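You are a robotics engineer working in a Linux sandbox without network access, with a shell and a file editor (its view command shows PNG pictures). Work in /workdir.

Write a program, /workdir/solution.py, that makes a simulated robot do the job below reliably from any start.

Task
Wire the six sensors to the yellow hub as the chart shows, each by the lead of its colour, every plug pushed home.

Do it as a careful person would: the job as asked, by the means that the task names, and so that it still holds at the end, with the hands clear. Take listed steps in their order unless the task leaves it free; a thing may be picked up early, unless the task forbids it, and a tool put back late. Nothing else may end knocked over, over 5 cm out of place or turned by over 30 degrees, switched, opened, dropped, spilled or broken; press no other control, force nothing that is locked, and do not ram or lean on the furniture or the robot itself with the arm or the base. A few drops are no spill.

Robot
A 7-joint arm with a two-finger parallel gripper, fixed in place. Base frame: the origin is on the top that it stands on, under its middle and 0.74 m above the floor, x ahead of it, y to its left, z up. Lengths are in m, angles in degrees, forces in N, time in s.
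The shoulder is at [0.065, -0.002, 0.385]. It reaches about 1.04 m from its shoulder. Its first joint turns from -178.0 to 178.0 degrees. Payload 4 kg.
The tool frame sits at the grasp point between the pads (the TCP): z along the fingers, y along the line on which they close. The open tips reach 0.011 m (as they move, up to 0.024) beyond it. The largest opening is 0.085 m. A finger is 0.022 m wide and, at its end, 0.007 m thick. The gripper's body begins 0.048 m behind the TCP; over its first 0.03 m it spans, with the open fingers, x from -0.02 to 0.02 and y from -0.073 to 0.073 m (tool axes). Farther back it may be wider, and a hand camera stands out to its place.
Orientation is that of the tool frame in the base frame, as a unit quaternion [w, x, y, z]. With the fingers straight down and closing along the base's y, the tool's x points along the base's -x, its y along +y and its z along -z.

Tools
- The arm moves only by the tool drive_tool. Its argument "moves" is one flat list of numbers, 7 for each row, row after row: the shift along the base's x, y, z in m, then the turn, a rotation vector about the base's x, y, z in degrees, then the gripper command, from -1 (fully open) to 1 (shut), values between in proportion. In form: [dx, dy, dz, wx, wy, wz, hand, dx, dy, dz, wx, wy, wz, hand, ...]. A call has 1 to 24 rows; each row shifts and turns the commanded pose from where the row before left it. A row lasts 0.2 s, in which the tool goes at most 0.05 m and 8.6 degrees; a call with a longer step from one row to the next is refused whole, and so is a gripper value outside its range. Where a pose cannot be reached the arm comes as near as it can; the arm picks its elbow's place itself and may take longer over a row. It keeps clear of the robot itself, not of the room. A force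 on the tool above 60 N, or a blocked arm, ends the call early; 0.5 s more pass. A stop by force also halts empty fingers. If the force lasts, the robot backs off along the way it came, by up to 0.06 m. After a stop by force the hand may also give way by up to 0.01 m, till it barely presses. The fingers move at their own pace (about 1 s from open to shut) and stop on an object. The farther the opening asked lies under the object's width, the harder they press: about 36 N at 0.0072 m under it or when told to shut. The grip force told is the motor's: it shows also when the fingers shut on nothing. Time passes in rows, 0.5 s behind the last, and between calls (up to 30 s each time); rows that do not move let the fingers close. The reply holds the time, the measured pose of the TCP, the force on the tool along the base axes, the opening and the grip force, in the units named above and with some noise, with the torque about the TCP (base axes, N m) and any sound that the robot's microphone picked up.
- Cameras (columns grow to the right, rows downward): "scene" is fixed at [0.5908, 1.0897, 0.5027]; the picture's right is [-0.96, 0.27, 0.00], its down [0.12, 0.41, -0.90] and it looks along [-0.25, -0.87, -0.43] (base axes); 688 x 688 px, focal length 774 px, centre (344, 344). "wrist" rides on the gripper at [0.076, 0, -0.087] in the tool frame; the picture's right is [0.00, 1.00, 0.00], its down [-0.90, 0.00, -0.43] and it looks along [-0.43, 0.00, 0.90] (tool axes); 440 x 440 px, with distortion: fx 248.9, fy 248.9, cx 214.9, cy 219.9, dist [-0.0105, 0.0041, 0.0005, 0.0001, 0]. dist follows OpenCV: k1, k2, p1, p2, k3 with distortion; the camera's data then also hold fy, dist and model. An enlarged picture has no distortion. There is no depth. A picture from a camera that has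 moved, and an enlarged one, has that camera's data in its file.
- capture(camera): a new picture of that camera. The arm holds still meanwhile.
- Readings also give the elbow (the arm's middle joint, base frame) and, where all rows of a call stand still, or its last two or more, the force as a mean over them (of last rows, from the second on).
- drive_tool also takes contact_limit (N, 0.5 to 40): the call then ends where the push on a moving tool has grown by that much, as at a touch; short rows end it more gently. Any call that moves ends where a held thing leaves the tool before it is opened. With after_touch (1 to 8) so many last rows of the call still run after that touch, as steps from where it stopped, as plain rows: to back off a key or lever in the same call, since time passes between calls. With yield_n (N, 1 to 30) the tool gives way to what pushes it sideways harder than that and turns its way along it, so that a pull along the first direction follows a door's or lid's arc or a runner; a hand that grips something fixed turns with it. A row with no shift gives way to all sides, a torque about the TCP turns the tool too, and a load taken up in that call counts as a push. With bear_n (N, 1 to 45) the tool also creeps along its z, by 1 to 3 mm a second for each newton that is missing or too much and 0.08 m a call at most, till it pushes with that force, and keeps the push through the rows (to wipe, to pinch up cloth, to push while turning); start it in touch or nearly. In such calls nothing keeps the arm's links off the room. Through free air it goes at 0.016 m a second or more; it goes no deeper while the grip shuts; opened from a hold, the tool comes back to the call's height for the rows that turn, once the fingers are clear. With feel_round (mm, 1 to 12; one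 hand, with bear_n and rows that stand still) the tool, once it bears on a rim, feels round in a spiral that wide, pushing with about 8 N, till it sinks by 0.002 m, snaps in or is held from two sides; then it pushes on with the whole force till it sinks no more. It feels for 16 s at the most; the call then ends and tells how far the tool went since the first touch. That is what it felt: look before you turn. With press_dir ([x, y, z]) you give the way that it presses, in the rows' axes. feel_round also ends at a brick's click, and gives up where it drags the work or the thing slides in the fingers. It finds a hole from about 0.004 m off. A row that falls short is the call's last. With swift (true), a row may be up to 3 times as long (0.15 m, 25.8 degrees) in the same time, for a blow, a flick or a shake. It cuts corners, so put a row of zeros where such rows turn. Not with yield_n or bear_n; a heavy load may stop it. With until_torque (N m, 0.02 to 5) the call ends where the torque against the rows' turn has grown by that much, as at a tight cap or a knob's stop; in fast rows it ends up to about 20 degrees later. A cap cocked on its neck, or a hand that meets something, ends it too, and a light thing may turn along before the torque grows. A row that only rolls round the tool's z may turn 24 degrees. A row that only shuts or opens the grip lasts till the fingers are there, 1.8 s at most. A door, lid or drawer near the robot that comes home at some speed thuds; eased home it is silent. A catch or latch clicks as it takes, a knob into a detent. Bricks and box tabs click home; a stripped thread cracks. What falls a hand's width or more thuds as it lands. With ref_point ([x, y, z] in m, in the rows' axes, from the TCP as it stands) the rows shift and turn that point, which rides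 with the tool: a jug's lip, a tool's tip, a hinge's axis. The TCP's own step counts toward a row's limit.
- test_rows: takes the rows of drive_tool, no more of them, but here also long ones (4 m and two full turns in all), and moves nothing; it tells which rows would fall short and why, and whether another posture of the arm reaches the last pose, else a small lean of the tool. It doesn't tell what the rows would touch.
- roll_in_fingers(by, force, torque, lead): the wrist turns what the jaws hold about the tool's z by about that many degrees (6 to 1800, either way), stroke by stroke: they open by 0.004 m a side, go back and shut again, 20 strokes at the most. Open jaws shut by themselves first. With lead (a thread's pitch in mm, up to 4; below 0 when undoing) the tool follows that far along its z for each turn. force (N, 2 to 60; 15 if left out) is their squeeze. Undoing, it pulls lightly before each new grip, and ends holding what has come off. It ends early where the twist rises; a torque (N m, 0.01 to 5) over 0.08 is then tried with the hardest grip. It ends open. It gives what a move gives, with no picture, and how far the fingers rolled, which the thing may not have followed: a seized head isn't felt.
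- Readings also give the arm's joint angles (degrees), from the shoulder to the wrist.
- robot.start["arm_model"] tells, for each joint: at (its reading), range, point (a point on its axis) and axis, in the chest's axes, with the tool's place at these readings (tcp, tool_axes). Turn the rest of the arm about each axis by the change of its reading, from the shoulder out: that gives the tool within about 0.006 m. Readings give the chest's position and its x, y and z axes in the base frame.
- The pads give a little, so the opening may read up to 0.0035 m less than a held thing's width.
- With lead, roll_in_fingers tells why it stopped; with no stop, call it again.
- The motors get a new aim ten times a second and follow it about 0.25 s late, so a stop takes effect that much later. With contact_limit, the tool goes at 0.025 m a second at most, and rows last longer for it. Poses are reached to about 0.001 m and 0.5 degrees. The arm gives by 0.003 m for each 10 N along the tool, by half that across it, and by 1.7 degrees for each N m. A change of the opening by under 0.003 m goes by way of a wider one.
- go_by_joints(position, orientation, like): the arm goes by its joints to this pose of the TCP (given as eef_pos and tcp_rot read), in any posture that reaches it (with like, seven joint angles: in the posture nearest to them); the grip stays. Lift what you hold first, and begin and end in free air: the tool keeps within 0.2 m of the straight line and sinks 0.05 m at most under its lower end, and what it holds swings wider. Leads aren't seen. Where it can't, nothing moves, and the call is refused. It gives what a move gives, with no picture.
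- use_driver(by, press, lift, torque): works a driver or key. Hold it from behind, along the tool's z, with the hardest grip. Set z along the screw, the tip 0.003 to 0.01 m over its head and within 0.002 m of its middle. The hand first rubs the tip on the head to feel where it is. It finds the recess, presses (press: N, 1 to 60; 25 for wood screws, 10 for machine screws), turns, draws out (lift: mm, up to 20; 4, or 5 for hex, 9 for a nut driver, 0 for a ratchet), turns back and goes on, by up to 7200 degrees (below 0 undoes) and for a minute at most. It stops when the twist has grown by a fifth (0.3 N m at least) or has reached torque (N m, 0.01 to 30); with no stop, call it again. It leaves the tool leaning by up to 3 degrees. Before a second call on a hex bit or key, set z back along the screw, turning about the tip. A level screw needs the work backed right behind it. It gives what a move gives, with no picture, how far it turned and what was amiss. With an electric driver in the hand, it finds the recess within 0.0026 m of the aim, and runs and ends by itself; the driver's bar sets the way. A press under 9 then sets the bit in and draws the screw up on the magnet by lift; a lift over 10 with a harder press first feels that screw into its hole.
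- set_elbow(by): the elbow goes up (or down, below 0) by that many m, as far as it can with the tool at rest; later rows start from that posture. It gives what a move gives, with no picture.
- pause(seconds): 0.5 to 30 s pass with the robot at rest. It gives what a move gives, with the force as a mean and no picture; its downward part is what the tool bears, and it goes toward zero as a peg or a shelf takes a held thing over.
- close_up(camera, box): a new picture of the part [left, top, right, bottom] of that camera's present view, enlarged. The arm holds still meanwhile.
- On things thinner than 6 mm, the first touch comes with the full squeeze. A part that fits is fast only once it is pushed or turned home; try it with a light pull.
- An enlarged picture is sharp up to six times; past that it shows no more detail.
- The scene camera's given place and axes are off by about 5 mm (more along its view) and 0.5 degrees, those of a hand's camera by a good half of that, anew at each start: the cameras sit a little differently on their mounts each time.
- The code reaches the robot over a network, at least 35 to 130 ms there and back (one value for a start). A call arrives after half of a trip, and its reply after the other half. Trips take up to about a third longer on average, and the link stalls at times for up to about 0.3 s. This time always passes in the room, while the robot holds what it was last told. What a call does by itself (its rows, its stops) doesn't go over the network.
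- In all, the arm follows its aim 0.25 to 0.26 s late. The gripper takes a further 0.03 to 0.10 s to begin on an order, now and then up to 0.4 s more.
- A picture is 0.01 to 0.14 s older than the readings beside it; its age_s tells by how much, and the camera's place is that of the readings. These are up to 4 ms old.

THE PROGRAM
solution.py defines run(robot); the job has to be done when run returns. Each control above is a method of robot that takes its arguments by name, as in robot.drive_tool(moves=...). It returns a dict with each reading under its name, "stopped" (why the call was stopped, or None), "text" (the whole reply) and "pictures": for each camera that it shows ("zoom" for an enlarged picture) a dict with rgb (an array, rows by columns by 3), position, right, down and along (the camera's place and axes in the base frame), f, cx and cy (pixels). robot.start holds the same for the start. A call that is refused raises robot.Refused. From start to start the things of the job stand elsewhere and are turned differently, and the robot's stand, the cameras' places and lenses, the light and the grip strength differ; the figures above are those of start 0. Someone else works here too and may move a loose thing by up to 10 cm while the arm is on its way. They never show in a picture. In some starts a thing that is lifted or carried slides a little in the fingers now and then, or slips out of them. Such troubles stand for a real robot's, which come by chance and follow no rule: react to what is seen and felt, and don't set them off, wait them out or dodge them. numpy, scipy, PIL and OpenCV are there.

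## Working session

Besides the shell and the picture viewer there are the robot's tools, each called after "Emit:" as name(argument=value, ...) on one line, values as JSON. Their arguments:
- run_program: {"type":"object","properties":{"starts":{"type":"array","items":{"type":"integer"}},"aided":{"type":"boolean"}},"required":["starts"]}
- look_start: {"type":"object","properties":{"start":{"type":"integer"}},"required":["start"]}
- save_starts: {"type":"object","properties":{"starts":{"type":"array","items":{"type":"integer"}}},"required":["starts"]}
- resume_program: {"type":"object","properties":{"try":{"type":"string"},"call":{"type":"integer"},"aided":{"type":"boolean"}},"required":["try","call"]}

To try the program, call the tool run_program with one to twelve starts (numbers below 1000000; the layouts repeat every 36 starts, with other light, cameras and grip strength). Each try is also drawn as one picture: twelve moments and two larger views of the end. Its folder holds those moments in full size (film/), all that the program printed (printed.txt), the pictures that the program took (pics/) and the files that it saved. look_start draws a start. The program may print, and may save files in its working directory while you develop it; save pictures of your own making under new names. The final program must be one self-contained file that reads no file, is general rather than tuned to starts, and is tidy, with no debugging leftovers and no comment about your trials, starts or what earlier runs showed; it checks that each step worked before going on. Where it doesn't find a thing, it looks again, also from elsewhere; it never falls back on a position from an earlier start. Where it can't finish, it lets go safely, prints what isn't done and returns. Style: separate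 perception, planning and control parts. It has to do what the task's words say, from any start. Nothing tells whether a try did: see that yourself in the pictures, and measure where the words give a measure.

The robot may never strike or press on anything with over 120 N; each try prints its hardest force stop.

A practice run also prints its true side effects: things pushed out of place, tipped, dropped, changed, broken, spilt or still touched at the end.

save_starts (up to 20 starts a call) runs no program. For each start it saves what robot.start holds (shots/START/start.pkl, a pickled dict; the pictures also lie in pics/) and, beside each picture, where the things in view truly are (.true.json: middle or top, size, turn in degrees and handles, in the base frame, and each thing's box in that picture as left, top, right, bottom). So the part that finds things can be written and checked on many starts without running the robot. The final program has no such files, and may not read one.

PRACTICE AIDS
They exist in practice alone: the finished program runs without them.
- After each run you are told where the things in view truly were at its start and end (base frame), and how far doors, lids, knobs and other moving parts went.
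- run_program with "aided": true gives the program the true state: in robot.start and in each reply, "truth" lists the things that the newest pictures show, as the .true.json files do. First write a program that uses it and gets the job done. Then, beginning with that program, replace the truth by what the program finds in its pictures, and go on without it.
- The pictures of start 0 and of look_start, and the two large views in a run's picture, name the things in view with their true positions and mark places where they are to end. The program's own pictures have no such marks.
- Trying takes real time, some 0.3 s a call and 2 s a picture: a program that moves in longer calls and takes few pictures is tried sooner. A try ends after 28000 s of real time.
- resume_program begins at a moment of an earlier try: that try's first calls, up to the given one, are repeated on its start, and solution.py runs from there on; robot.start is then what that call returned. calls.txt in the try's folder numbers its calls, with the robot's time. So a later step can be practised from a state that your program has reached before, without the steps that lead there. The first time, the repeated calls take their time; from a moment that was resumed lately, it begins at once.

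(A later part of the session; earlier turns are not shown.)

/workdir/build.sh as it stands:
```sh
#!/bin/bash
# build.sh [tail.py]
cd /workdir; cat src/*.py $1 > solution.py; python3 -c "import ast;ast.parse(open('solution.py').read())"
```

```bash
cd /workdir && sed -n 68,135p src/f_moves.py; cat dev/tail.py; cat dev/key.sh; nproc; free -g
```

```text
        near = np.linalg.norm(points[:, None, :2] - others[:, :2], axis=-1) < reach
        return np.any(near & (others[:, 2] > points[:, 2:] + 0.004), axis=1)

    def in_the_way(self, colour, spot, shifts):
        """For each low move of the fingers from the spot, how far they would run into other leads' hanging cables."""
        hanging = self.points[self.anchored & (self.colours != colour) & (self.points[:, 2] > 0.012), :2]
        ways = spot[:2] + np.linspace(0, 1, 9)[:, None, None] * shifts[:, :2]
        gaps = cKDTree(np.vstack([hanging, [9.0, 9.0]])).query(ways)[0]
        return np.maximum(np.minimum(gaps[0], 0.025) - gaps.min(0), 0)

    def awkwardness(self, colour, middles, ways):
        """For each place and direction of a plug, how hard it would be to grip there (0 if easy)."""
        u, v, _ = self.rail.to_rail(middles).T
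        radius = np.linalg.norm((middles - SHOULDER)[:, :2], axis=1)
        rail_gap = np.hypot(np.maximum(np.abs(u) - RAIL_BOX[0][1], 0) * 2, np.maximum(v, 0))
        others = cKDTree(np.vstack([self.points[self.colours != colour, :2], [9.0, 9.0]]))
        crowd = np.min([others.query((middles + along * ways)[:, :2])[0] for along in (-0.012, 0, 0.012, 0.028)], axis=0)
        excesses = [(0.035 + 0.045 * np.abs(ways @ self.rail.axes[:, 0]) - rail_gap) / 0.02, (0.036 - crowd) / 0.014,
                    (radius - 0.73) / 0.05, (0.27 - radius) / 0.04, (v - 0.26) / 0.012, (u - 0.35) / 0.015,
                    (0.10 - box_distance(middles, STAND_BOX)) / 0.03, (0.01 - v) / 0.02]
        for _, socket in self.plugs:
            if socket:
                excesses.append((0.055 - np.hypot(u - SOCKET_U[socket], np.maximum(v - 0.04, 0))) / 0.02)
        return np.maximum(excesses, 0).sum(0)


# ---------------------------------------------------------------------------
# Planning: grips
# ---------------------------------------------------------------------------
@dataclass
class Grip:
    """A way to take hold of a lead at `spot`, where it has this radius and runs along `way`."""
    spot: np.ndarray
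    way: np.ndarray
    radius: float
    pose: Pose
    opening: float
    cost: float


def grip_styles(spot, way, radius):
    """Tool poses that pinch the lead at the spot, each with its cost, the best first.

    The tool may lean along the lead for reach, lean sideways to clear the rail, have its camera on
    either side, and stay above cables that lie on the bench; all that costs depth of bite.
    """
    on_plug = radius > CABLE_RADIUS
    leans, rolls = ((0, 8, 15, 21), (0, 7, -7, 13, -13, 18, -18)) if on_plug else ((0, 8, 16, 24), (0, 6, -6))
    floors = (0.0006, 0.0052) if on_plug else (0.0,)
    styles = []
    for flipped, lean, roll, floor in product((False, True), leans, rolls, floors):
        pitch, bank = np.radians([lean, abs(roll)])
        drop = FINGER_HALF_WIDTH * np.sin(pitch) * np.cos(bank) + (radius + FINGER_THICKNESS) * np.sin(bank)
        bite = min((spot[2] - floor - drop) / (np.cos(pitch) * np.cos(bank)), 0.007)
        corner_bite = bite + 0.9 * FINGER_HALF_WIDTH * np.tan(pitch)
        if bite >= 0.002 if on_plug else corner_bite >= 0.0012:
            centre = spot + way * (0.0002 * lean if on_plug else 0.0)
            pose = Pose(centre, bearing(-way) + 180 * flipped, -lean if flipped else lean, roll)
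            cost = 2 * ((0.007 - max(bite, 0.001)) / 0.0047) ** 2 + 0.02 * (lean + abs(roll)) + 0.4 * flipped
            styles.append((cost, pose.drawn_back(FINGER_REACH - bite)))
    return sorted(styles, key=lambda style: style[0])


def grips_at(bench, colour, spot, way, radius, own=None):
    """The grips at this spot for which the arm has reach and the hand has room, the best first."""
    for cost, pose in grip_styles(spot, way, radius):
        if not (reachable(pose) and reachable(pose.drawn_back(0.03))):
            continue


# ======================= DEV TAIL =======================
import pickle as _pk, time as _time, traceback as _tb
_LOG=open('log.txt','w')
def _log(*a): print(*a,file=_LOG,flush=True)
_S={'n':0,'rail':None,'k':0}
def _mm(p): return '('+','.join(f'{a*1000:.1f}' for a in (_S['rail'].to_rail(p) if _S['rail'] else p))+')'
def _pp(p): return f"{_mm(p.position)} y{wrapped(p.yaw-(_S['rail'].yaw if _S['rail'] else 0)):.1f} p{p.pitch:.1f} r{p.roll:.1f}"
def _pl(p): return f"mid{np.round(p.middle*1000,1)} tip{np.round(p.tip*1000,1)} tilt{np.degrees(np.arcsin(p.way[2])):.1f} fit{p.misfit*1000:.2f}"
class _Robot:
    def __init__(s,r): s.r=r; s.start=r.start; s.Refused=r.Refused
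    def __getattr__(s,name):
        def call(**k):
            r=getattr(s.r,name)(**k); _S['n']+=1
            if 'eef_pos' in r:
                w,x,y,z=r['tcp_rot']; p=Pose.of(r['eef_pos'],Rotation.from_quat([x,y,z,w]).as_matrix())
                f=np.array(r.get('mean force',r['force'])); f=f@_S['rail'].axes if _S['rail'] else f
                o={a:b for a,b in k.items() if a not in('moves','position','orientation','like')}
                _log(f"  #{_S['n']} t{r['t']:.0f} {name[:5]} n{len(k.get('moves',[]))//7} {o or ''} {_pp(p)} F{np.round(f,1)} w{r['width']*1000:.1f} j{[int(a) for a in r['joint angles']]} {r.get('heard','')} {r['stopped'] or ''}")
            else: _log(f"  #{_S['n']} {name}")
            return r
        return call
def _wrap(owner,name,before=None,after=None):
    g=globals(); f=getattr(owner,name) if owner else g[name]
    def w(*a,**k):
        if before: before(*a,**k)
        try: r=f(*a,**k)
        except Mishap as e:
            _log('  MISHAP in',name,e); raise
        if after: after(r,*a,**k)
        return r
    setattr(owner,name,w) if owner else g.__setitem__(name,w)
def _jpg(pic):
    d={k:v for k,v in pic.items() if k!='rgb'}; d['png']=cv2.imencode('.png',np.asarray(pic['rgb']))[1]; return d
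def _after_rail(r,arm): _S['rail']=r; _log('RAIL',r,arm.camera_error); _S['err']=arm.camera_error
def _after_survey(r,job,*a):
    _S['k']+=1; b=job.bench
    _log(f"SURVEY {_S['k']} call {_S['n']} undone {len(job.undone())} "+' '.join(f"{s}:{depth_short(p,job.rail)*1000:.1f}" for p,s in b.plugs if s))
    _pk.dump(dict(rail=vars(job.rail),err=job.arm.camera_error,gains=job.gains,wiring=job.wiring,call=_S['n'],per=3,
        leads=[dict(vars(L),ends=[vars(p) for p in L.ends]) for L in b.leads]),open(f"survey{_S['k']:02d}.pkl",'wb'))
def _after_plan(steps,bench,unsure,tried):
    for i,x in enumerate(steps[:3]): _log('STEP' if i==0 else '  alt',_say(x))
def _say(x):
    g=x.grip
    return f"{x.kind} {x.plug.colour} plug{_mm(x.plug.middle)} grip {_pp(g.pose)} rad{g.radius*1000:.1f} o{g.opening*1000:.0f} -> {x.socket or ''} {_pp(x.goal)} cost {x.cost:.1f}"
_wrap(None,'measure_rail',after=_after_rail)
_wrap(None,'read_chart',after=lambda r,*a:_log('CHART',r))
_wrap(Job,'survey',after=_after_survey)
_wrap(None,'plan_steps',after=_after_plan)
_wrap(Job,'refind',after=lambda r,job,p,s:_log(f"  REFIND {_mm(p.middle)}->{_mm(r.middle)} dir {wrapped(bearing(p.way)-job.rail.yaw):.0f}->{wrapped(bearing(r.way)-job.rail.yaw):.0f} tilt {np.degrees(p.way[2]):.1f}->{np.degrees(r.way[2]):.1f} fit {r.misfit*1000:.2f}"))
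_wrap(Job,'take',before=lambda job,g:_log('  TAKE',_pp(g.pose),f'o{g.opening*1000:.0f}'))
_wrap(Job,'carry',before=lambda job,s:_log('  CARRY'))
def _after_hold(r,job,h):
    _log('  HOLD was',_pl(h),'| found',_pl(r))
_wrap(Job,'measure_hold',after=_after_hold)
_wrap(Job,'insert',before=lambda job,s,h:_log('  PUSH home',_pp(socket_pose(job.bench,h,s.socket,s.goal.roll))),after=lambda r,job,s,h:_log('  HOME',s.socket,'unsure' if s.socket in job.unsure else ''))
_wrap(Job,'push_again',before=lambda job,s:_log('  AGAIN',s.socket))
_wrap(Job,'shake_off',before=lambda job,s:_log('  SHAKE'))
_wrap(Job,'put_back',before=lambda job:_log('  PUTBACK'))
_wrap(None,'inspect_socket',after=lambda r,c,rail,s,v:_log('  INSPECT',s,None if r is None else round(r*1000,1)))
_wrap(None,'spot_offset',after=lambda r,*a:_log('  OFFSET',np.round(r*1000,1)))
for _n in ('connect','shift','rake'): _wrap(Job,_n)
_wrap(Job,'withdraw',before=lambda job:_log('  WITHDRAW'))
_run=run
def run(robot):
    t=_time.time()
    try: _run(_Robot(robot))
    except Exception: _log(_tb.format_exc()); print(_tb.format_exc()[-600:])
    print('surveys',_S['k'],'calls',_S['n'],'real',int(_time.time()-t))
#!/bin/bash
# key lines of a log
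grep -E "^SURVEY|^STEP|MISHAP in (connect|shift|rake)|Trace|Error|pop|thud|stopped" /workdir/runs/$1/log.txt | grep -v "as was asked" | sed -E 's/ j\[[^]]*\]//; s/\.[0-9]([,)])/\1/g; s/([ypr]-?[0-9]+)\.[0-9]/\1/g; s/ undone ([0-9]+).*/ u\1/; s/SURVEY /S/; s/ call / c/; s/STEP //' | awk '/^S[0-9]/{printf "%s ",$0; next}{print}' | cut -c1-200
2
               total        used        free      shared  buff/cache   available
Mem:               3           0           3           0           0           3
Swap:              0           0           0
```

```bash
cd /workdir && cat src/d_leads.py
```

```text
# ---------------------------------------------------------------------------
# Perception: colours of the leads
# ---------------------------------------------------------------------------
def white_balance(view, rail):
    """Gains for red, green and blue that give the bench's wood its standard colour and a brightness of 1."""
    spots = np.stack(np.meshgrid(np.linspace(-0.25, 0.3, 40), np.linspace(0.03, 0.25, 20), [0.0]), -1)
    spots = rail.to_base(spots.reshape(-1, 3))
    return WOOD_CHROMA / np.median(view.sample(view.rgb.astype(np.float32), spots[view.shows(spots)]), axis=0)


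def beyond_plain(chroma):
    """How far a chroma lies from all blends of wood and grey."""
    to_grey = 1 / 3 - WOOD_CHROMA
    offset = np.asarray(chroma) - WOOD_CHROMA
    return offset - np.clip(offset @ to_grey / (to_grey @ to_grey), 0, 1)[..., None] * to_grey


def colour_labels(lit):
    """For each pixel of a white-balanced image the index of its lead colour, or -1."""
    brightness = lit.sum(-1, keepdims=True)
    offset = beyond_plain(lit / np.maximum(brightness, 1e-3)) * np.minimum(brightness / 0.3, 1)
    colours = beyond_plain(list(LEAD_CHROMA.values()))
    sizes = np.linalg.norm(colours, axis=1)
    along = offset @ colours.T / sizes
    nearest = along.argmax(-1)
    return np.where(along.max(-1) > (LEAST_SHARE * sizes)[nearest], nearest, -1)


def square(size):
    return np.ones((int(size) | 1,) * 2, np.uint8)


class Sight:
    """An enlarged view, split into the leads' colours."""

    def __init__(self, view, gains):
        self.view = view
        lit = cv2.GaussianBlur(view.rgb.astype(np.float32), (0, 0), 0.7) * np.float32(gains)
        self.labels = colour_labels(cv2.resize(lit, None, fx=2, fy=2))
        self.blue_share = lit[..., 2] / np.maximum(lit.sum(-1), 1e-3)
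        dark = (lit.sum(-1) < 0.6) & (self.blue_share > 0.29) & (self.labels[::2, ::2] < 0)
        self.hidden = cv2.dilate(cv2.morphologyEx(dark.astype(np.uint8), cv2.MORPH_OPEN, square(19)), square(7)) > 0
        self.depths = {}

    def depth_map(self, colour):
        """How many pixels inside the colour's outline each pixel lies; the outline runs on under other leads."""
        if colour not in self.depths:
            mask = cv2.morphologyEx(np.uint8(self.labels == COLOURS.index(colour)), cv2.MORPH_OPEN, square(3))
            closed = cv2.morphologyEx(mask, cv2.MORPH_CLOSE, square(0.018 * self.view.f / self.view.position[2]))
            mask |= closed & cv2.dilate(np.uint8(self.labels >= 0), square(3))
            mask = cv2.morphologyEx(mask, cv2.MORPH_CLOSE, square(5))
            holes, count = ndimage.label(1 - mask)
            mask[np.bincount(holes.ravel())[holes] < (0.02 * self.view.f / self.view.position[2]) ** 2] = 1
            inside, outside = (cv2.distanceTransform(part, cv2.DIST_L2, 5) for part in (mask, 1 - mask))
            signed = np.where(mask, inside - 0.5, 0.5 - np.minimum(outside, 200))
            self.depths[colour] = cv2.resize(signed, None, fx=0.5, fy=0.5, interpolation=cv2.INTER_AREA) / 2
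        return self.depths[colour]

    def inside(self, colour, points):
        """How far inside the colour's outline the points appear (below 0 outside, NaN if not shown)."""
        pixels = self.view.project(points)
        values = ndimage.map_coordinates(self.depth_map(colour), pixels.T[::-1], order=1, cval=np.nan)
        return values * ((points - self.view.position) @ self.view.axes[:, 2]) / self.view.f


# ---------------------------------------------------------------------------
# Perception: plugs
# ---------------------------------------------------------------------------
@dataclass
class Plug:
    """A plug: its tip, the direction in which the tip points, and how ill it matches the pictures."""
    colour: str
    tip: np.ndarray
    way: np.ndarray
    misfit: float = 0.0

    def back(self, distance):
        return self.tip - np.multiply.outer(distance, self.way)

    @property
    def middle(self):
        return self.back(GRIP_BACK)

    @property
    def seen(self):
        return self.misfit < 0.0011

    def in_tool(self, pose):
        axes = pose.axes
        return replace(self, tip=(self.tip - pose.position) @ axes, way=self.way @ axes)

    def in_base(self, pose):
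        axes = pose.axes
        return replace(self, tip=pose.position + axes @ self.tip, way=axes @ self.way)


def plug_outline(plug, eye):
    """Points on the outline of the plug's coloured part, as seen from the eye."""
    distance, radius, slope = BOOT_PROFILE.T
    ray = unit(plug.back(BOOT_END) - eye)
    facing = unit((ray @ plug.way) * plug.way - ray)
    side = np.cross(facing, plug.way)
    lean = np.clip(slope * (ray @ plug.way) / abs(ray @ facing), -0.95, 0.95)
    centres = plug.back(distance) + np.outer(radius * lean, facing)
    across = np.outer(radius * np.sqrt(1 - lean ** 2), side)
    angles = np.radians(np.linspace(-55, 55, 7))
    rim = plug.back(NUT_END) + radius[0] * (np.outer(np.cos(angles), facing) + np.outer(np.sin(angles), side))
    return np.vstack([centres + across, centres - across, rim])


def outline_misses(plug, sights):
    return np.concatenate([sight.inside(plug.colour, plug_outline(plug, sight.view.position)) for sight in sights])


def fit_plug(guess, sights, spread, up=UP):
    """Moves the plug until its outline matches the sights.

    `spread` tells how far it may be from the guess: along, sideways and up in m, then turned and tilted in radians.
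    """
    side = unit(np.cross(up, guess.way))
    top = np.cross(guess.way, side)

    def plug_at(change):
        along, sideways, lift, swing, tilt = change[:5] * spread
        way = unit(guess.way + swing * side + tilt * top)
        return Plug(guess.colour, guess.middle + along * guess.way + sideways * side + lift * top + GRIP_BACK * way, way)

    def misses(change):
        """The last of the changes is how much wider than true the colour's outline appears."""
        return outline_misses(plug_at(change), sights) - 0.0005 * change[5]

    def residuals(change):
        scaled = np.nan_to_num(misses(change)) / 0.0005
        return np.concatenate([np.sign(scaled) * np.sqrt(2 * np.sqrt(1 + scaled ** 2) - 2), change])

    def slopes(change):
        here = residuals(change)
        return np.column_stack([(residuals(change + step) - here) / 0.01 for step in 0.01 * np.eye(6)])

    change = optimize.least_squares(residuals, np.zeros(6), slopes, max_nfev=30, xtol=1e-3, ftol=1e-4).x
    change[5] = np.clip(change[5], -1, 2)
    left = np.abs(misses(change))
    left = left[np.isfinite(left)]
    return replace(plug_at(change), misfit=np.minimum(left, 0.003).mean() if len(left) >= 20 else np.inf)


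def plug_edges(plug, eye):
    """Points on the edges of the whole plug as seen from the eye, and each edge's direction."""
    ray = unit(plug.middle - eye)
    facing = unit((ray @ plug.way) * plug.way - ray)
    side = np.cross(facing, plug.way)
    rims = [(plug.back(distance) + radius * (np.cos(angle) * facing + np.sin(angle) * side),
             np.cos(angle) * side - np.sin(angle) * facing)
            for (distance, radius), angle in product(PLUG_RIMS, np.radians(np.linspace(-60, 60, 9)))]
    flanks = [(plug.back(distance) + sign * radius * side, plug.way)
              for (distance, radius), sign in product(PLUG_FLANKS, (-1, 1))]
    return map(np.array, zip(*rims, *flanks))


def fit_edges(guess, view, spread, up=UP):
    """Like `fit_plug`, but by the edges in one close view; the misfit runs from 0 to 1."""
    side = unit(np.cross(up, guess.way))
    axes = np.array([guess.way, side, np.cross(guess.way, side)])
    points, tangents = plug_edges(guess, view.position)
    length, width, height = axes @ (points - guess.middle).T
    runs = view.project(points + 0.001 * tangents) - view.project(points)
    run_x, run_y = (runs / np.linalg.norm(runs, axis=1, keepdims=True)).T[..., None]
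    image = np.log(view.rgb.astype(np.float32) + 12)

    def misfits(changes, slopes):
        along, sideways, lift, swing, tilt = (changes * spread).T[..., None]
        local = [along + length * np.cos(tilt) - height * np.sin(tilt), sideways + width + swing * length,
                 lift + height * np.cos(tilt) + length * np.sin(tilt)]
        dx, dy = np.split(view.sample(slopes, guess.middle + np.stack(local, -1) @ axes), 2, axis=-1)
        sharpness = np.linalg.norm(dx * run_y - dy * run_x, axis=-1) - np.linalg.norm(dx * run_x + dy * run_y, axis=-1)
        return 1 - np.tanh(np.maximum(sharpness, 0) / 0.06).mean(-1) + 0.015 * np.sum(np.hypot(1, changes) - 1, axis=-1)

    random = np.random.default_rng(0)
    changes, size = 1.3 * random.normal(size=(4000, 5)), 0.4
    for blur, rounds in ((0.0006, 3), (0.00025, 6)):
        sigma = blur * view.f / np.linalg.norm(guess.middle - view.position)
        smooth = cv2.GaussianBlur(image, (0, 0), sigma)
        slopes = np.dstack([cv2.Sobel(smooth, cv2.CV_32F, *order, scale=sigma / 8) for order in ((1, 0), (0, 1))])
        for _ in range(rounds):
            costs = misfits(changes, slopes)
            best = changes[np.argsort(costs)[:25]]
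            changes = np.vstack([best, np.repeat(best, 24, axis=0) + size * random.normal(size=(600, 5))])
            size *= 0.7
    *shift, swing, tilt = best[0] * spread
    way = unit([np.cos(tilt), swing, np.sin(tilt)]) @ axes
    return Plug(guess.colour, guess.middle + shift @ axes + GRIP_BACK * way, way, costs.min())


def held_plug(expected, view, up):
    """The plug between the fingers: as expected but for a small play sideways, unless it has clearly slid."""
    unmoved = fit_edges(expected, view, [0.001, 0.001, 0.0004, 0.02, 0.008], up)
    slid = fit_edges(expected, view, [0.004, 0.001, 0.002, 0.02, 0.1], up)
    if slid.misfit < min(unmoved.misfit - 0.05, 0.35):
        return slid
    return unmoved if unmoved.misfit < 0.4 else expected


def metal_share(plug, sights):
    """How much of the nut and the tip looks like bare metal."""
    points = plug.back(np.linspace(0.003, NUT_END - 0.003, 9))
    shares = np.concatenate([sight.view.sample(sight.blue_share, points) for sight in sights])
    return np.sum(np.abs(shares - 1 / 3) < 0.055) / max(np.sum(shares > 0), 1)


def sights_of(point, stations):
    """Of each station the sight that shows the point best, if any does."""
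    def shows(sight):
        return sight.view.shows(point, margin=20) and not sight.view.sample(np.uint8(sight.hidden), point)

    def off_centre(sight):
        return np.linalg.norm(sight.view.project(point) - len(sight.view.rgb) / 2)

    return [min(filter(shows, sights), key=off_centre) for sights in stations if any(map(shows, sights))]


def without_worst(plug, sights):
    """The sights but the one that agrees least with the plug, which another lead may cover there."""
    return sorted(sights, key=lambda sight: np.fmin(np.abs(outline_misses(plug, [sight])), 0.004).mean())[:-1]


def plug_at_boot(colour, boot, sights):
    """The plug that best fits a thick spot of a lead."""
    def misfit(plug):
        return np.fmin(np.abs(outline_misses(plug, sights)), 0.004).mean()

    guesses = [Plug(colour, boot + 0.033 * heading(angle), heading(angle)) for angle in range(0, 360, 15)]
    plug = fit_plug(min(guesses, key=misfit), sights, [0.01, 0.01, 0.01, 0.5, 0.3])
    if not plug.seen and len(sights) > 2:
        return plug_at_boot(colour, boot, without_worst(plug, sights))
    return replace(plug, misfit=plug.misfit + 0.002 * max(0.0, 0.5 - metal_share(plug, sights)))


def home_plug(colour, rail, socket):
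    return Plug(colour, rail.socket(socket) - HOME_DEPTH * rail.outward, -rail.outward)


def plug_in_socket(colour, rail, socket, stations):
    """The plug of this colour that sticks in the socket, home or not, or None."""
    home = home_plug(colour, rail, socket)
    sights = sights_of(home.middle, stations)
    if len(sights) < 2:
        return None
    spread = [0.006, 0.0015, 0.0015, 0.05, 0.05]
    plug = fit_plug(home, sights, spread)
    if not plug.seen and len(sights) > 2:
        plug = fit_plug(home, without_worst(plug, sights), spread)
    return plug if plug.misfit < 0.0016 and socket_of(plug, rail, socket) else None


def depth_short(plug, rail):
    """How far a plug in a socket is from being home."""
    return rail.to_rail(plug.tip)[1] + HOME_DEPTH


def inspect_socket(colour, rail, socket, sight):
    """How far the socket's plug is from home in a close sight; None if no plug of this colour is in it."""
    home = home_plug(colour, rail, socket)
    if np.sum(sight.inside(colour, home.back(np.linspace(NUT_END, PLUG_LENGTH, 15))) > 0.001) < 4:
        return None
    return depth_short(fit_edges(home, sight.view, [0.003, 0.0006, 0.0003, 0.025, 0.01]), rail)


# ---------------------------------------------------------------------------
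# Perception: whole leads
# ---------------------------------------------------------------------------
@dataclass
class Lead:
    """What a survey shows of one lead."""
    colour: str
    cable: np.ndarray   # all points found along the cable's middle
    path: np.ndarray    # the cable's course in even steps, from the first end to the second
    ends: list          # its two plugs, or none if it is not in view
    sockets: list       # for each end the socket that it sticks in, or None

    def path_from(self, end):
        return self.path[::-1] if end else self.path


def lead_volume(stations, colour, rail, grid, levels):
    """How deep inside the colour's outline each cell lies in the two least favourable of the stations' views."""
    rows, columns = grid.shape[:2]
    cells = np.float32([[0, 0], [columns - 1, 0], [0, rows - 1], [columns - 1, rows - 1]])
    corners = grid[[0, 0, -1, -1], [0, -1, 0, -1]]
    lowest = np.full((len(levels), rows, columns), np.inf, np.float32)
    second, votes = lowest.copy(), np.zeros(lowest.shape, np.uint8)
    for sights in stations:
        seen = np.full(lowest.shape, np.nan, np.float32)
        for sight in sights:
            view, along = sight.view, sight.view.axes[:, 2]
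            hidden = np.uint8(sight.hidden)
            if colour == "yellow":
                hub = fill_outline(0 * hidden, view.project(rail.to_base(box_corners(HUB_BOX))))
                hidden |= cv2.dilate(hub, square(9))
            depths = np.where(hidden, np.nan, sight.depth_map(colour)).astype(np.float32)
            scale = np.float32((grid - view.position) @ along / view.f)
            for layer, level in zip(seen, levels):
                to_pixels = cv2.getPerspectiveTransform(cells, np.float32(view.project(corners + UP * level)))
                values = cv2.warpPerspective(depths, to_pixels, (columns, rows), borderValue=np.nan,
                                             flags=cv2.INTER_LINEAR | cv2.WARP_INVERSE_MAP)
                np.fmax(layer, values * (scale + np.float32(level * along[2] / view.f)), out=layer)
        second = np.fmin(second, np.maximum(lowest, seen))
        lowest, votes = np.fmin(lowest, seen), votes + np.isfinite(seen)
    depth = np.where(votes >= 3, (lowest + second) / 2, lowest)
    return np.where(votes >= 2, np.maximum(depth, -0.003), -0.003)


def lead_points(stations, colour, rail):
    """Points along the middle of a lead, with its radius at each, carved from several views."""
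    u, v = np.meshgrid(np.arange(*SURVEY_U, 0.0015), np.arange(*SURVEY_V, 0.0015))
    grid = rail.to_base(np.stack([u, v, 0 * u], -1))
    levels = np.arange(0.0, 0.1, 0.0025)
    volume = lead_volume(stations, colour, rail, grid, levels)
    volume[:, (np.abs(u) < RAIL_BOX[0][1]) & (v < 0.003)] = -0.003
    radius = volume.max(0)
    weights = np.maximum(volume - (radius - 0.001), 0) * (radius > 0)
    moment, mass = (cv2.GaussianBlur(np.float32(layer), (0, 0), 1.5)
                    for layer in (np.tensordot(levels, weights, 1), weights.sum(0)))
    ridge = (radius > 0.0005) & (radius > cv2.dilate(radius, square(3)) - 0.0008)
    pieces, count = ndimage.label(cv2.dilate(np.uint8(ridge), square(3)))
    ridge &= np.bincount(pieces[ridge], minlength=count + 1)[pieces] >= 8
    return grid[ridge] + np.outer(np.maximum(moment[ridge] / mass[ridge], CABLE_RADIUS), UP), radius[ridge]


def off_axis(points, plug, length=PLUG_LENGTH):
    """How far the points lie from the plug's axis, seen from above."""
    axis = plug.back(np.linspace(0, length, 20))
    return np.linalg.norm(points[:, None, :2] - axis[:, :2], axis=-1).min(1)


def find_plugs(stations, colour, points, radii, known):
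    """The known plugs, made up to two from the lead's thick spots."""
    found, untried = [], radii > 0.004
    for plug in known:
        untried &= off_axis(points, plug) > 0.012
    while untried.any() and len(found) < 8:
        boot = points[np.argmax(radii * untried)]
        untried &= np.linalg.norm(points - boot, axis=1) > 0.02
        sights = sights_of(boot, stations)
        if len(sights) >= 2:
            found.append(plug_at_boot(colour, boot, sights))
    plugs = list(known)
    for plug in sorted(found, key=lambda plug: plug.misfit):
        if plug.seen and len(plugs) < 2 and all(np.linalg.norm(plug.middle - other.middle) > 0.012 for other in plugs):
            plugs.append(plug)
    return plugs


def trace_cable(points, plugs):
    """The cable's course from the first plug to the second, or as far as it can be followed."""
    nodes = np.vstack([plug.back(PLUG_LENGTH) for plug in plugs] + [points])
    gaps = np.linalg.norm(nodes[:, None] - nodes, axis=-1)
    graph = sparse.csr_matrix(np.where(gaps < (0.5 if len(plugs) == 2 else 0.04), gaps + gaps ** 2 / 0.01, 0))

    def farthest(start):
        costs, before = sparse.csgraph.dijkstra(graph, indices=start, return_predecessors=True)
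        return int(np.argmax(np.where(np.isfinite(costs), costs, -1))), before

    labels = sparse.csgraph.connected_components(graph)[1]
    start = 0 if plugs else farthest(int(np.argmax(labels == np.bincount(labels).argmax())))[0]
    last, before = farthest(start)
    order = [1 if len(plugs) == 2 else last]
    while order[-1] != start:
        order.append(before[order[-1]])
    course = nodes[order[::-1]]
    run = np.concatenate([[0], np.cumsum(np.linalg.norm(np.diff(course[:, :2], axis=0), axis=1))])
    even = np.column_stack([np.interp(np.arange(0, run[-1] + 1e-6, PATH_STEP), run, part) for part in course.T])
    return ndimage.gaussian_filter1d(even, 1.0, axis=0, mode="nearest")


def socket_of(plug, rail, sockets):
    """The one of these sockets that the plug sticks in, or None."""
    for socket in sockets:
        u, v, z = rail.to_rail(plug.middle) - rail.to_rail(home_plug(plug.colour, rail, socket).middle)
        if np.hypot(u, z) < 0.007 and v < HOME_DEPTH + 0.002 and plug.way @ rail.outward < -0.9:
            return socket
    return None


def find_lead(stations, colour, rail, sockets, filled):
    """The lead of this colour; an end whose plug is not made out gets a guessed one that is not `seen`.

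    The sockets in `filled` are known to hold their plugs, even if other leads cover them.
    """
    points, radii = lead_points(stations, colour, rail)
    plugged = [plug_in_socket(colour, rail, socket, stations) or (socket in filled and home_plug(colour, rail, socket))
               for socket in sockets]
    ends = find_plugs(stations, colour, points, radii, [plug for plug in plugged if plug])
    for plug in ends:
        points = points[off_axis(points, plug, PLUG_LENGTH - 0.01) > 0.012]
    points[points[:, 2] < 0.0055, 2] = CABLE_RADIUS
    if len(points) < 20 and not ends:
        return Lead(colour, points, points, [], [])
    path = trace_cable(points, ends)
    points = points[cKDTree(path).query(points)[0] < 0.03]
    if len(path) <= 8 and len(ends) < 2:
        if not ends:
            return Lead(colour, points, points, [], [])
        path = ends[0].back(PLUG_LENGTH + np.arange(0, CABLE_LENGTH / 2, PATH_STEP))
    for course in [path, path[::-1]][len(ends):]:
        way = heading(bearing(course[0] - course[6]))
        ends.append(Plug(colour, course[0] + NUT_END * way, way, np.inf))
    return Lead(colour, points, path, ends, [socket_of(plug, rail, sockets) for plug in ends])
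```

```bash
cd /workdir && ./build.sh dev/tail.py && python -c "import ast;ast.parse(open('solution.py').read())"
```

```text
(no output)
```

Emit:
run_program(starts=[0,3,18,34,1,12])

```text
start 0: the program ran to its end; ended at 1905 s after 1281 calls; force stops 0; side effects: none; picture: runs/011_start0/film.png
truly, at the start (base frame, m): yellow lead middle [0.361, 0.24, 0.003]; yellow plug middle [0.493, 0.395, 0.008], turned 139.0 degrees; yellow plug middle [0.23, 0.084, 0.008], turned 145.0 degrees; green lead middle [0.368, 0.428, 0.003]; green plug middle [0.507, 0.577, 0.008], turned 132.0 degrees; green plug middle [0.209, 0.302, 0.008], turned 112.0 degrees; purple lead middle [0.535, 0.299, 0.003]; purple plug middle [0.685, 0.437, 0.008], turned 122.0 degrees; purple plug middle [0.382, 0.162, 0.008], turned 124.0 degrees; orange lead middle [0.309, 0.326, 0.003]; orange plug middle [0.463, 0.46, 0.008], turned 128.0 degrees; orange plug middle [0.152, 0.194, 0.008], turned 127.0 degrees; blue lead middle [0.353, 0.103, 0.003]; blue plug middle [0.502, 0.242, 0.008], turned 123.0 degrees; blue plug middle [0.205, -0.039, 0.008], turned 127.0 degrees; red lead middle [0.304, 0.173, 0.004]
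truly, at the end (base frame, m): yellow lead middle [0.48, 0.328, 0.022]; yellow plug middle [0.629, 0.354, 0.045], turned -107.0 degrees; yellow plug middle [0.448, 0.173, 0.044], turned -139.0 degrees; green lead middle [0.471, 0.345, 0.025]; green plug middle [0.59, 0.315, 0.046], turned 114.0 degrees; green plug middle [0.502, 0.227, 0.045], turned 170.0 degrees; purple lead middle [0.4, 0.261, 0.025]; purple plug middle [0.55, 0.277, 0.045], turned 91.0 degrees; purple plug middle [0.394, 0.12, 0.045], turned 91.0 degrees; orange lead middle [0.328, 0.188, 0.027]; orange plug middle [0.475, 0.2, 0.045], turned -19.0 degrees; orange plug middle [0.318, 0.043, 0.045], turned 50.0 degrees; blue lead middle [0.248, 0.122, 0.021]; blue plug middle [0.367, 0.092, 0.044], turned -50.0 degrees; blue plug middle [0.278, 0.004, 0.044], turned 53.0 degrees; red lead middle [0.293, 0.12, 0.04]
All twelve plugs are home.
surveys 36 calls 1281 real 1870

start 3: the program ran to its end; ended at 445 s after 294 calls; force stops 0; side effects: none; picture: runs/011_start3/film.png
truly, at the start (base frame, m): yellow lead middle [0.506, 0.247, 0.003]; yellow plug middle [0.71, 0.256, 0.008], turned 88.0 degrees; yellow plug middle [0.301, 0.242, 0.008], turned 88.0 degrees; green lead middle [0.488, 0.392, 0.003]; green plug middle [0.691, 0.414, 0.008], turned 93.0 degrees; green plug middle [0.284, 0.372, 0.008], turned 92.0 degrees; purple lead middle [0.552, 0.3, 0.003]; purple plug middle [0.757, 0.3, 0.008], turned 86.0 degrees; purple plug middle [0.348, 0.304, 0.008], turned 86.0 degrees; orange lead middle [0.334, 0.427, 0.003]; orange plug middle [0.539, 0.42, 0.008], turned 84.0 degrees; orange plug middle [0.13, 0.436, 0.008], turned 84.0 degrees; blue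 lead middle [0.333, 0.26, 0.003]; blue plug middle [0.538, 0.258, 0.008], turned 85.0 degrees; blue plug middle [0.129, 0.264, 0.008], turned 85.0 degrees; red lead middle [0.458, 0.324, 0.003]
truly, at the end (base frame, m): yellow lead middle [0.618, 0.293, 0.028]; yellow plug middle [0.745, 0.206, 0.045], turned -8.0 degrees; yellow plug middle [0.489, 0.206, 0.045], turned 21.0 degrees; green lead middle [0.628, 0.312, 0.025]; green plug middle [0.69, 0.206, 0.045], turned 65.0 degrees; green plug middle [0.565, 0.206, 0.045], turned -31.0 degrees; purple lead middle [0.552, 0.301, 0.003]; purple plug middle [0.757, 0.3, 0.008], turned 84.0 degrees; purple plug middle [0.348, 0.304, 0.008], turned 71.0 degrees; orange lead middle [0.334, 0.427, 0.003]; orange plug middle [0.539, 0.42, 0.008], turned 84.0 degrees; orange plug middle [0.13, 0.436, 0.008], turned 84.0 degrees; blue lead middle [0.359, 0.295, 0.017]; blue plug middle [0.543, 0.25, 0.008], turned -109.0 degrees; blue plug middle [0.25, 0.206, 0.046], turned -89.0 degrees; red lead middle [0.458, 0.321, 0.003]
                       ~~~~~~~^^^^^^^^^^^
  File "solution.py", line 1204, in handles
    if index % (2 if index < 18 else 6) == 0 and np.linalg.norm(lead.cable - path[index], axis=1).min() < 0.004:
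                                                 ~~~~~~~~~~~~~~~~~~~~~~~~~~~~~~~~~~~~~~~~~~~~~~~~~~~~^^
    return umr_minimum(a, axis, None, out, keepdims, initial, where)
ValueError: zero-size array to reduction operation minimum which has no identity

surveys 8 calls 294 real 453

start 18: the program ran to its end; ended at 1212 s after 795 calls; force stops 0; side effects: none; picture: runs/011_start18/film.png
truly, at the start (base frame, m): yellow lead middle [0.626, 0.426, 0.003]; yellow plug middle [0.831, 0.432, 0.008], turned 87.0 degrees; yellow plug middle [0.422, 0.424, 0.008], turned 88.0 degrees; green lead middle [0.539, 0.522, 0.003]; green plug middle [0.744, 0.532, 0.008], turned 89.0 degrees; green plug middle [0.335, 0.515, 0.008], turned 88.0 degrees; purple lead middle [0.638, 0.259, 0.003]; purple plug middle [0.842, 0.242, 0.008], turned 78.0 degrees; purple plug middle [0.434, 0.276, 0.008], turned 82.0 degrees; orange lead middle [0.301, 0.43, 0.003]; orange plug middle [0.503, 0.462, 0.008], turned 95.0 degrees; orange plug middle [0.098, 0.4, 0.008], turned 95.0 degrees; blue lead middle [0.302, 0.271, 0.003]; blue plug middle [0.505, 0.295, 0.008], turned 104.0 degrees; blue plug middle [0.099, 0.249, 0.008], turned 100.0 degrees; red lead middle [0.458, 0.328, 0.003]
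truly, at the end (base frame, m): yellow lead middle [0.615, 0.343, 0.028]; yellow plug middle [0.745, 0.256, 0.045], turned -179.0 degrees; yellow plug middle [0.489, 0.256, 0.045], turned 10.0 degrees; green lead middle [0.627, 0.361, 0.024]; green plug middle [0.69, 0.256, 0.046], turned 169.0 degrees; green plug middle [0.565, 0.256, 0.045], turned 18.0 degrees; purple lead middle [0.522, 0.349, 0.023]; purple plug middle [0.635, 0.256, 0.044], turned -171.0 degrees; purple plug middle [0.413, 0.256, 0.045], turned 0.0 degrees; orange lead middle [0.416, 0.351, 0.03]; orange plug middle [0.527, 0.256, 0.045], turned 170.0 degrees; orange plug middle [0.305, 0.256, 0.045], turned -168.0 degrees; blue lead middle [0.316, 0.36, 0.021]; blue plug middle [0.375, 0.256, 0.045], turned -155.0 degrees; blue plug middle [0.25, 0.256, 0.045], turned 180.0 degrees; red lead middle [0.321, 0.343, 0.027]
purple lead: something is under the fingers; looking again
All twelve plugs are home.
surveys 22 calls 795 real 1161

start 34: the program ran to its end; ended at 1036 s after 717 calls; force stops 0; side effects: none; picture: runs/011_start34/film.png
truly, at the start (base frame, m): yellow lead middle [0.635, 0.267, 0.003]; yellow plug middle [0.84, 0.268, 0.008], turned 86.0 degrees; yellow plug middle [0.431, 0.27, 0.008], turned 86.0 degrees; green lead middle [0.668, 0.357, 0.003]; green plug middle [0.873, 0.352, 0.008], turned 85.0 degrees; green plug middle [0.464, 0.365, 0.008], turned 84.0 degrees; purple lead middle [0.518, 0.15, 0.003]; purple plug middle [0.722, 0.167, 0.008], turned 87.0 degrees; purple plug middle [0.314, 0.132, 0.008], turned 87.0 degrees; orange lead middle [0.407, 0.337, 0.003]; orange plug middle [0.61, 0.317, 0.008], turned 80.0 degrees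; orange plug middle [0.203, 0.359, 0.008], turned 81.0 degrees; blue lead middle [0.426, 0.111, 0.003]; blue plug middle [0.631, 0.112, 0.008], turned 74.0 degrees; blue plug middle [0.222, 0.115, 0.008], turned 77.0 degrees; red lead middle [0.34, 0.174, 0.005]
truly, at the end (base frame, m): yellow lead middle [0.667, 0.194, 0.031]; yellow plug middle [0.795, 0.106, 0.045], turned 0.0 degrees; yellow plug middle [0.539, 0.106, 0.045], turned 40.0 degrees; green lead middle [0.666, 0.21, 0.023]; green plug middle [0.74, 0.106, 0.045], turned 59.0 degrees; green plug middle [0.615, 0.106, 0.045], turned 25.0 degrees; purple lead middle [0.562, 0.197, 0.024]; purple plug middle [0.685, 0.106, 0.045], turned 108.0 degrees; purple plug middle [0.463, 0.106, 0.045], turned 179.0 degrees; orange lead middle [0.466, 0.201, 0.03]; orange plug middle [0.577, 0.106, 0.045], turned -10.0 degrees; orange plug middle [0.355, 0.106, 0.045], turned -27.0 degrees; blue lead middle [0.39, 0.198, 0.022]; blue plug middle [0.425, 0.106, 0.045], turned -68.0 degrees; blue plug middle [0.3, 0.106, 0.044], turned 25.0 degrees; red lead middle [0.373, 0.195, 0.031]
All twelve plugs are home.
surveys 18 calls 717 real 1083

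start 1: the program ran to its end; ended at 1131 s after 784 calls; force stops 0; side effects: none; picture: runs/011_start1/film.png
truly, at the start (base frame, m): yellow lead middle [0.554, -0.202, 0.003]; yellow plug middle [0.692, -0.353, 0.008], turned 36.0 degrees; yellow plug middle [0.396, -0.075, 0.008], turned 57.0 degrees; green lead middle [0.637, -0.139, 0.003]; green plug middle [0.765, -0.299, 0.008], turned 35.0 degrees; green plug middle [0.512, 0.023, 0.008], turned 34.0 degrees; purple lead middle [0.481, -0.263, 0.004]; purple plug middle [0.651, -0.375, 0.008], turned 55.0 degrees; purple plug middle [0.313, -0.147, 0.008], turned 53.0 degrees; orange lead middle [0.528, -0.113, 0.003]; orange plug middle [0.688, -0.24, 0.008], turned 38.0 degrees; orange plug middle [0.369, 0.016, 0.008], turned 39.0 degrees; blue lead middle [0.453, -0.244, 0.003]; blue plug middle [0.584, -0.399, 0.008], turned 51.0 degrees; blue plug middle [0.328, -0.084, 0.008], turned 51.0 degrees; red lead middle [0.459, -0.152, 0.003]
truly, at the end (base frame, m): yellow lead middle [0.608, -0.336, 0.029]; yellow plug middle [0.637, -0.488, 0.045], turned -46.0 degrees; yellow plug middle [0.456, -0.307, 0.045], turned -6.0 degrees; green lead middle [0.63, -0.33, 0.026]; green plug middle [0.598, -0.449, 0.045], turned 39.0 degrees; green plug middle [0.51, -0.361, 0.045], turned -69.0 degrees; purple lead middle [0.537, -0.259, 0.025]; purple plug middle [0.559, -0.41, 0.045], turned 57.0 degrees; purple plug middle [0.402, -0.253, 0.045], turned 135.0 degrees; orange lead middle [0.471, -0.188, 0.026]; orange plug middle [0.483, -0.333, 0.045], turned -76.0 degrees; orange plug middle [0.326, -0.177, 0.045], turned 132.0 degrees; blue lead middle [0.417, -0.138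, 0.022]; blue plug middle [0.375, -0.226, 0.045], turned -35.0 degrees; blue plug middle [0.287, -0.138, 0.045], turned -37.0 degrees; red lead middle [0.398, -0.127, 0.031]
purple lead: something is under the fingers; looking again
purple lead: there is no room to grip the plug; looking again
red lead: the fingers do not hold what they should; looking again
All twelve plugs are home.
surveys 20 calls 784 real 1145

start 12: the program ran to its end; ended at 1144 s after 740 calls; force stops 0; side effects: none; picture: runs/011_start12/film.png
truly, at the start (base frame, m): yellow lead middle [0.621, 0.177, 0.003]; yellow plug middle [0.825, 0.171, 0.008], turned 84.0 degrees; yellow plug middle [0.416, 0.186, 0.008], turned 85.0 degrees; green lead middle [0.675, 0.224, 0.003]; green plug middle [0.879, 0.21, 0.008], turned 91.0 degrees; green plug middle [0.472, 0.232, 0.008], turned -86.0 degrees; purple lead middle [0.642, 0.076, 0.003]; purple plug middle [0.846, 0.058, 0.008], turned 82.0 degrees; purple plug middle [0.439, 0.096, 0.008], turned 83.0 degrees; orange lead middle [0.512, 0.232, 0.003]; orange plug middle [0.711, 0.187, 0.008], turned 66.0 degrees; orange plug middle [0.312, 0.272, 0.008], turned 75.0 degrees; blue lead middle [0.496, 0.064, 0.003]; blue plug middle [0.7, 0.05, 0.008], turned 76.0 degrees; blue plug middle [0.292, 0.071, 0.008], turned 85.0 degrees; red lead middle [0.471, 0.139, 0.003]
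truly, at the end (base frame, m): yellow lead middle [0.667, 0.092, 0.028]; yellow plug middle [0.795, 0.006, 0.045], turned 1.0 degrees; yellow plug middle [0.539, 0.006, 0.045], turned -48.0 degrees; green lead middle [0.678, 0.112, 0.024]; green plug middle [0.74, 0.006, 0.045], turned 167.0 degrees; green plug middle [0.615, 0.006, 0.045], turned 134.0 degrees; purple lead middle [0.573, 0.099, 0.022]; purple plug middle [0.685, 0.006, 0.045], turned 0.0 degrees; purple plug middle [0.463, 0.006, 0.045], turned 21.0 degrees; orange lead middle [0.459, 0.099, 0.032]; orange plug middle [0.577, 0.006, 0.045], turned 56.0 degrees; orange plug middle [0.355, 0.006, 0.045], turned 163.0 degrees; blue lead middle [0.362, 0.111, 0.022]; blue plug middle [0.425, 0.006, 0.045], turned -82.0 degrees; blue plug middle [0.3, 0.006, 0.045], turned 4.0 degrees; red lead middle [0.373, 0.094, 0.031]
All twelve plugs are home.
surveys 20 calls 740 real 1111
```

```bash
cd /workdir && ls runs | tail -7 && dev/key.sh 011_start3 && echo && dev/key.sh 011_start0
```

```text
010_start7
011_start0
011_start1
011_start12
011_start18
011_start3
011_start34
S1 c33 u12 connect yellow plug(230,64,7) grip (230,64,24) y-177 p0 r0 rad7.5 o27 -> A (273,24,62) y90 p0 r-4 cost 12.2
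S2 c72 u11 shift yellow plug(-37,60,8) grip (36,88,24) y19 p0 r0 rad2.5 o12 ->  (149,154,24) y-10 p0 r0 cost 2.2
S3 c104 u11 connect yellow plug(81,167,7) grip (81,167,24) y42 p0 r0 rad7.5 o27 -> 3 (19,24,62) y90 p0 r0 cost -3.0
S4 c143 u10 connect green plug(212,223,7) grip (211,222,25) y-173 p8 r0 rad7.5 o27 -> B (220,25,63) y90 p8 r0 cost 9.2
S5 c184 u9 connect green plug(-87,185,7) grip (-87,185,24) y0 p0 r0 rad7.5 o27 -> 1 (95,24,62) y90 p0 r0 cost -3.0
S6 c223 u8 shift blue plug(-333,72,8) grip (-295,71,24) y-0 p0 r0 rad2.5 o17 ->  (-295,171,26) y-0 p0 r0 cost 9.4
S7 c255 u8 connect blue plug(-333,173,7) grip (-333,173,24) y-2 p0 r0 rad7.5 o27 -> E (-220,24,62) y90 p0 r0 cost 9.0
S8 c294 u7 Traceback (most recent clast):
ValueError: zero-size array to reduction operation minimum which has no identity

S1 c36 u12 rake blue plug(97,26,8) grip (60,23,31) y90 p0 r0 rad2.5 o0 ->  (60,100,31) y90 p0 r0 cost 10.2
S2 c67 u12 shift purple plug(355,36,8) grip (353,36,26) y-12 p-15 r0 rad7.5 o27 ->  (342,75,28) y-12 p-15 r0 cost 8.8
S3 c98 u12 connect yellow plug(199,139,7) grip (199,139,24) y5 p0 r0 rad7.5 o27 -> A (275,24,62) y-90 p-0 r0 cost 7.8
S4 c135 u11 shift yellow plug(-48,127,8) grip (56,139,24) y8 p0 r0 rad2.5 o12 ->  (105,188,26) y8 p0 r0 cost 1.6
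S5 c168 u11 shift yellow plug(2,173,9) grip (167,189,34) y-5 p0 r0 rad2.5 o17 ->  (287,178,29) y-5 p0 r0 cost 4.3
S6 c199 u11 shift yellow plug(121,182,8) grip (206,185,24) y15 p0 r0 rad2.5 o17 ->  (302,211,26) y45 p0 r0 cost 3.9
S7 c231 u11 connect yellow plug(226,168,7) grip (226,168,24) y48 p0 r0 rad7.5 o27 -> 3 (19,24,62) y90 p0 r0 cost -3.0
S8 c272 u10 shift purple plug(344,74,7) grip (308,82,24) y-10 p0 r0 rad2.5 o17 ->  (297,120,24) y-10 p0 r0 cost 7.2
S9 c301 u10 connect purple plug(-55,98,7) grip (-55,98,24) y5 p0 r0 rad7.5 o22 -> 5 (-57,24,62) y90 p0 r0 cost 6.6
S10 c340 u9 shift purple plug(250,124,8) grip (146,150,24) y-8 p0 r0 rad2.5 o12 ->  (107,160,26) y-38 p0 r0 cost 1.8
S11 c370 u9 shift purple plug(204,114,7) grip (122,156,24) y154 p0 r0 rad2.5 o12 ->  (83,146,26) y154 p0 r0 cost 3.8
S12 c403 u9 shift purple plug(173,124,7) grip (128,160,24) y-37 p0 r0 rad2.5 o12 ->  (167,170,24) y-7 p0 r0 cost 3.8
S13 c438 u9 connect purple plug(223,161,7) grip (223,161,24) y-9 p0 r0 rad7.5 o27 -> C (165,24,62) y-90 p-0 r0 cost -2.6
S14 c474 u8 shift blue plug(102,91,7) grip (102,91,24) y-0 p0 r0 rad7.5 o27 ->  (112,53,26) y-60 p0 r0 cost 6.6
S15 c505 u8 shift blue plug(116,50,7) grip (115,51,25) y138 p8 r0 rad7.5 o27 ->  (105,89,27) y138 p8 r0 cost 7.8
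S16 c538 u8 connect green plug(-50,273,7) grip (-50,273,24) y-15 p0 r0 rad7.5 o27 -> 1 (95,24,62) y90 p0 r0 cost 10.5
S17 c579 u7 connect green plug(354,263,7) grip (351,262,26) y13 p-21 r0 rad7.5 o27 -> B (220,27,64) y-90 p-21 r0 cost -0.6
S18 c618 u6 shift blue plug(-252,45,8) grip (-172,80,26) y30 p8 r6 rad2.5 o17 ->  (-125,133,28) y90 p8 r6 cost 8.8
S19 c650 u6 connect blue plug(-152,51,7) grip (-150,50,26) y77 p0 r7 rad7.5 o27 -> E (-214,24,63) y90 p0 r16 cost 4.9
S20 c690 u5 shift blue plug(86,102,7) grip (-44,136,24) y-1 p0 r0 rad2.5 o17 ->  (-94,137,24) y-1 p0 r0 cost 3.2
S21 c725 u5 shift red plug(140,185,8) grip (86,170,24) y14 p0 r0 rad2.5 o17 ->  (15,241,26) y14 p0 r0 cost 6.9
S22 c755 u5 shift blue plug(44,115,8) grip (42,116,26) y-29 p-15 r0 rad7.5 o22 ->  (24,183,28) y1 p-15 r0 cost 2.6
S23 c793 u5 shift blue plug(34,152,9) grip (-12,164,24) y162 p0 r0 rad2.5 o12 ->  (-2,203,24) y162 p0 r0 cost 3.7
S24 c825 u5 connect blue plug(46,192,7) grip (46,192,24) y164 p0 r0 rad7.5 o27 -> 6 (-95,24,62) y90 p0 r0 cost -3.0
S25 c864 u4 shift red plug(73,253,8) grip (72,257,27) y9 p0 r-13 rad7.5 o27 ->  (90,190,29) y9 p0 r-13 cost 6.2
S26 c895 u4 connect orange plug(223,213,7) grip (223,213,24) y162 p0 r0 rad7.5 o27 -> 2 (57,24,62) y90 p0 r0 cost 6.4
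S27 c933 u3 shift orange plug(-172,241,7) grip (-95,254,24) y-0 p0 r0 rad2.5 o17 ->  (30,221,26) y-0 p0 r0 cost 1.1
S28 c967 u3 connect orange plug(-46,221,7) grip (-46,221,24) y8 p0 r0 rad7.5 o27 -> D (-162,24,61) y90 p0 r8 cost -2.9
S29 c1007 u2 shift red plug(91,184,7) grip (91,184,24) y7 p0 r0 rad7.5 o27 ->  (81,223,26) y7 p0 r0 cost 4.5
S30 c1038 u2 connect red plug(82,223,7) grip (82,223,24) y8 p0 r0 rad7.5 o27 -> 4 (-19,24,62) y-90 p-0 r0 cost 5.0
S31 c1093 u1 shift red plug(-307,106,8) grip (-77,143,41) y-39 p0 r0 rad2.5 o12 ->  (-39,111,29) y-39 p0 r0 cost 8.4
S32 c1127 u1 shift red plug(-266,133,8) grip (-39,137,42) y-49 p0 r0 rad2.5 o12 ->  (12,77,29) y-49 p0 r0 cost 10.5
S33 c1158 u1 S34 c1177 u1 shift red plug(-197,164,8) grip (-100,173,24) y-9 p0 r0 rad2.5 o12 ->  (25,206,26) y-39 p0 r0 cost 4.4
S35 c1209 u1 connect red plug(-94,305,7) grip (-94,305,24) y-33 p0 r0 rad7.5 o27 -> F (-267,24,60) y90 p0 r28 cost -2.7
S36 c1248 u0 
```

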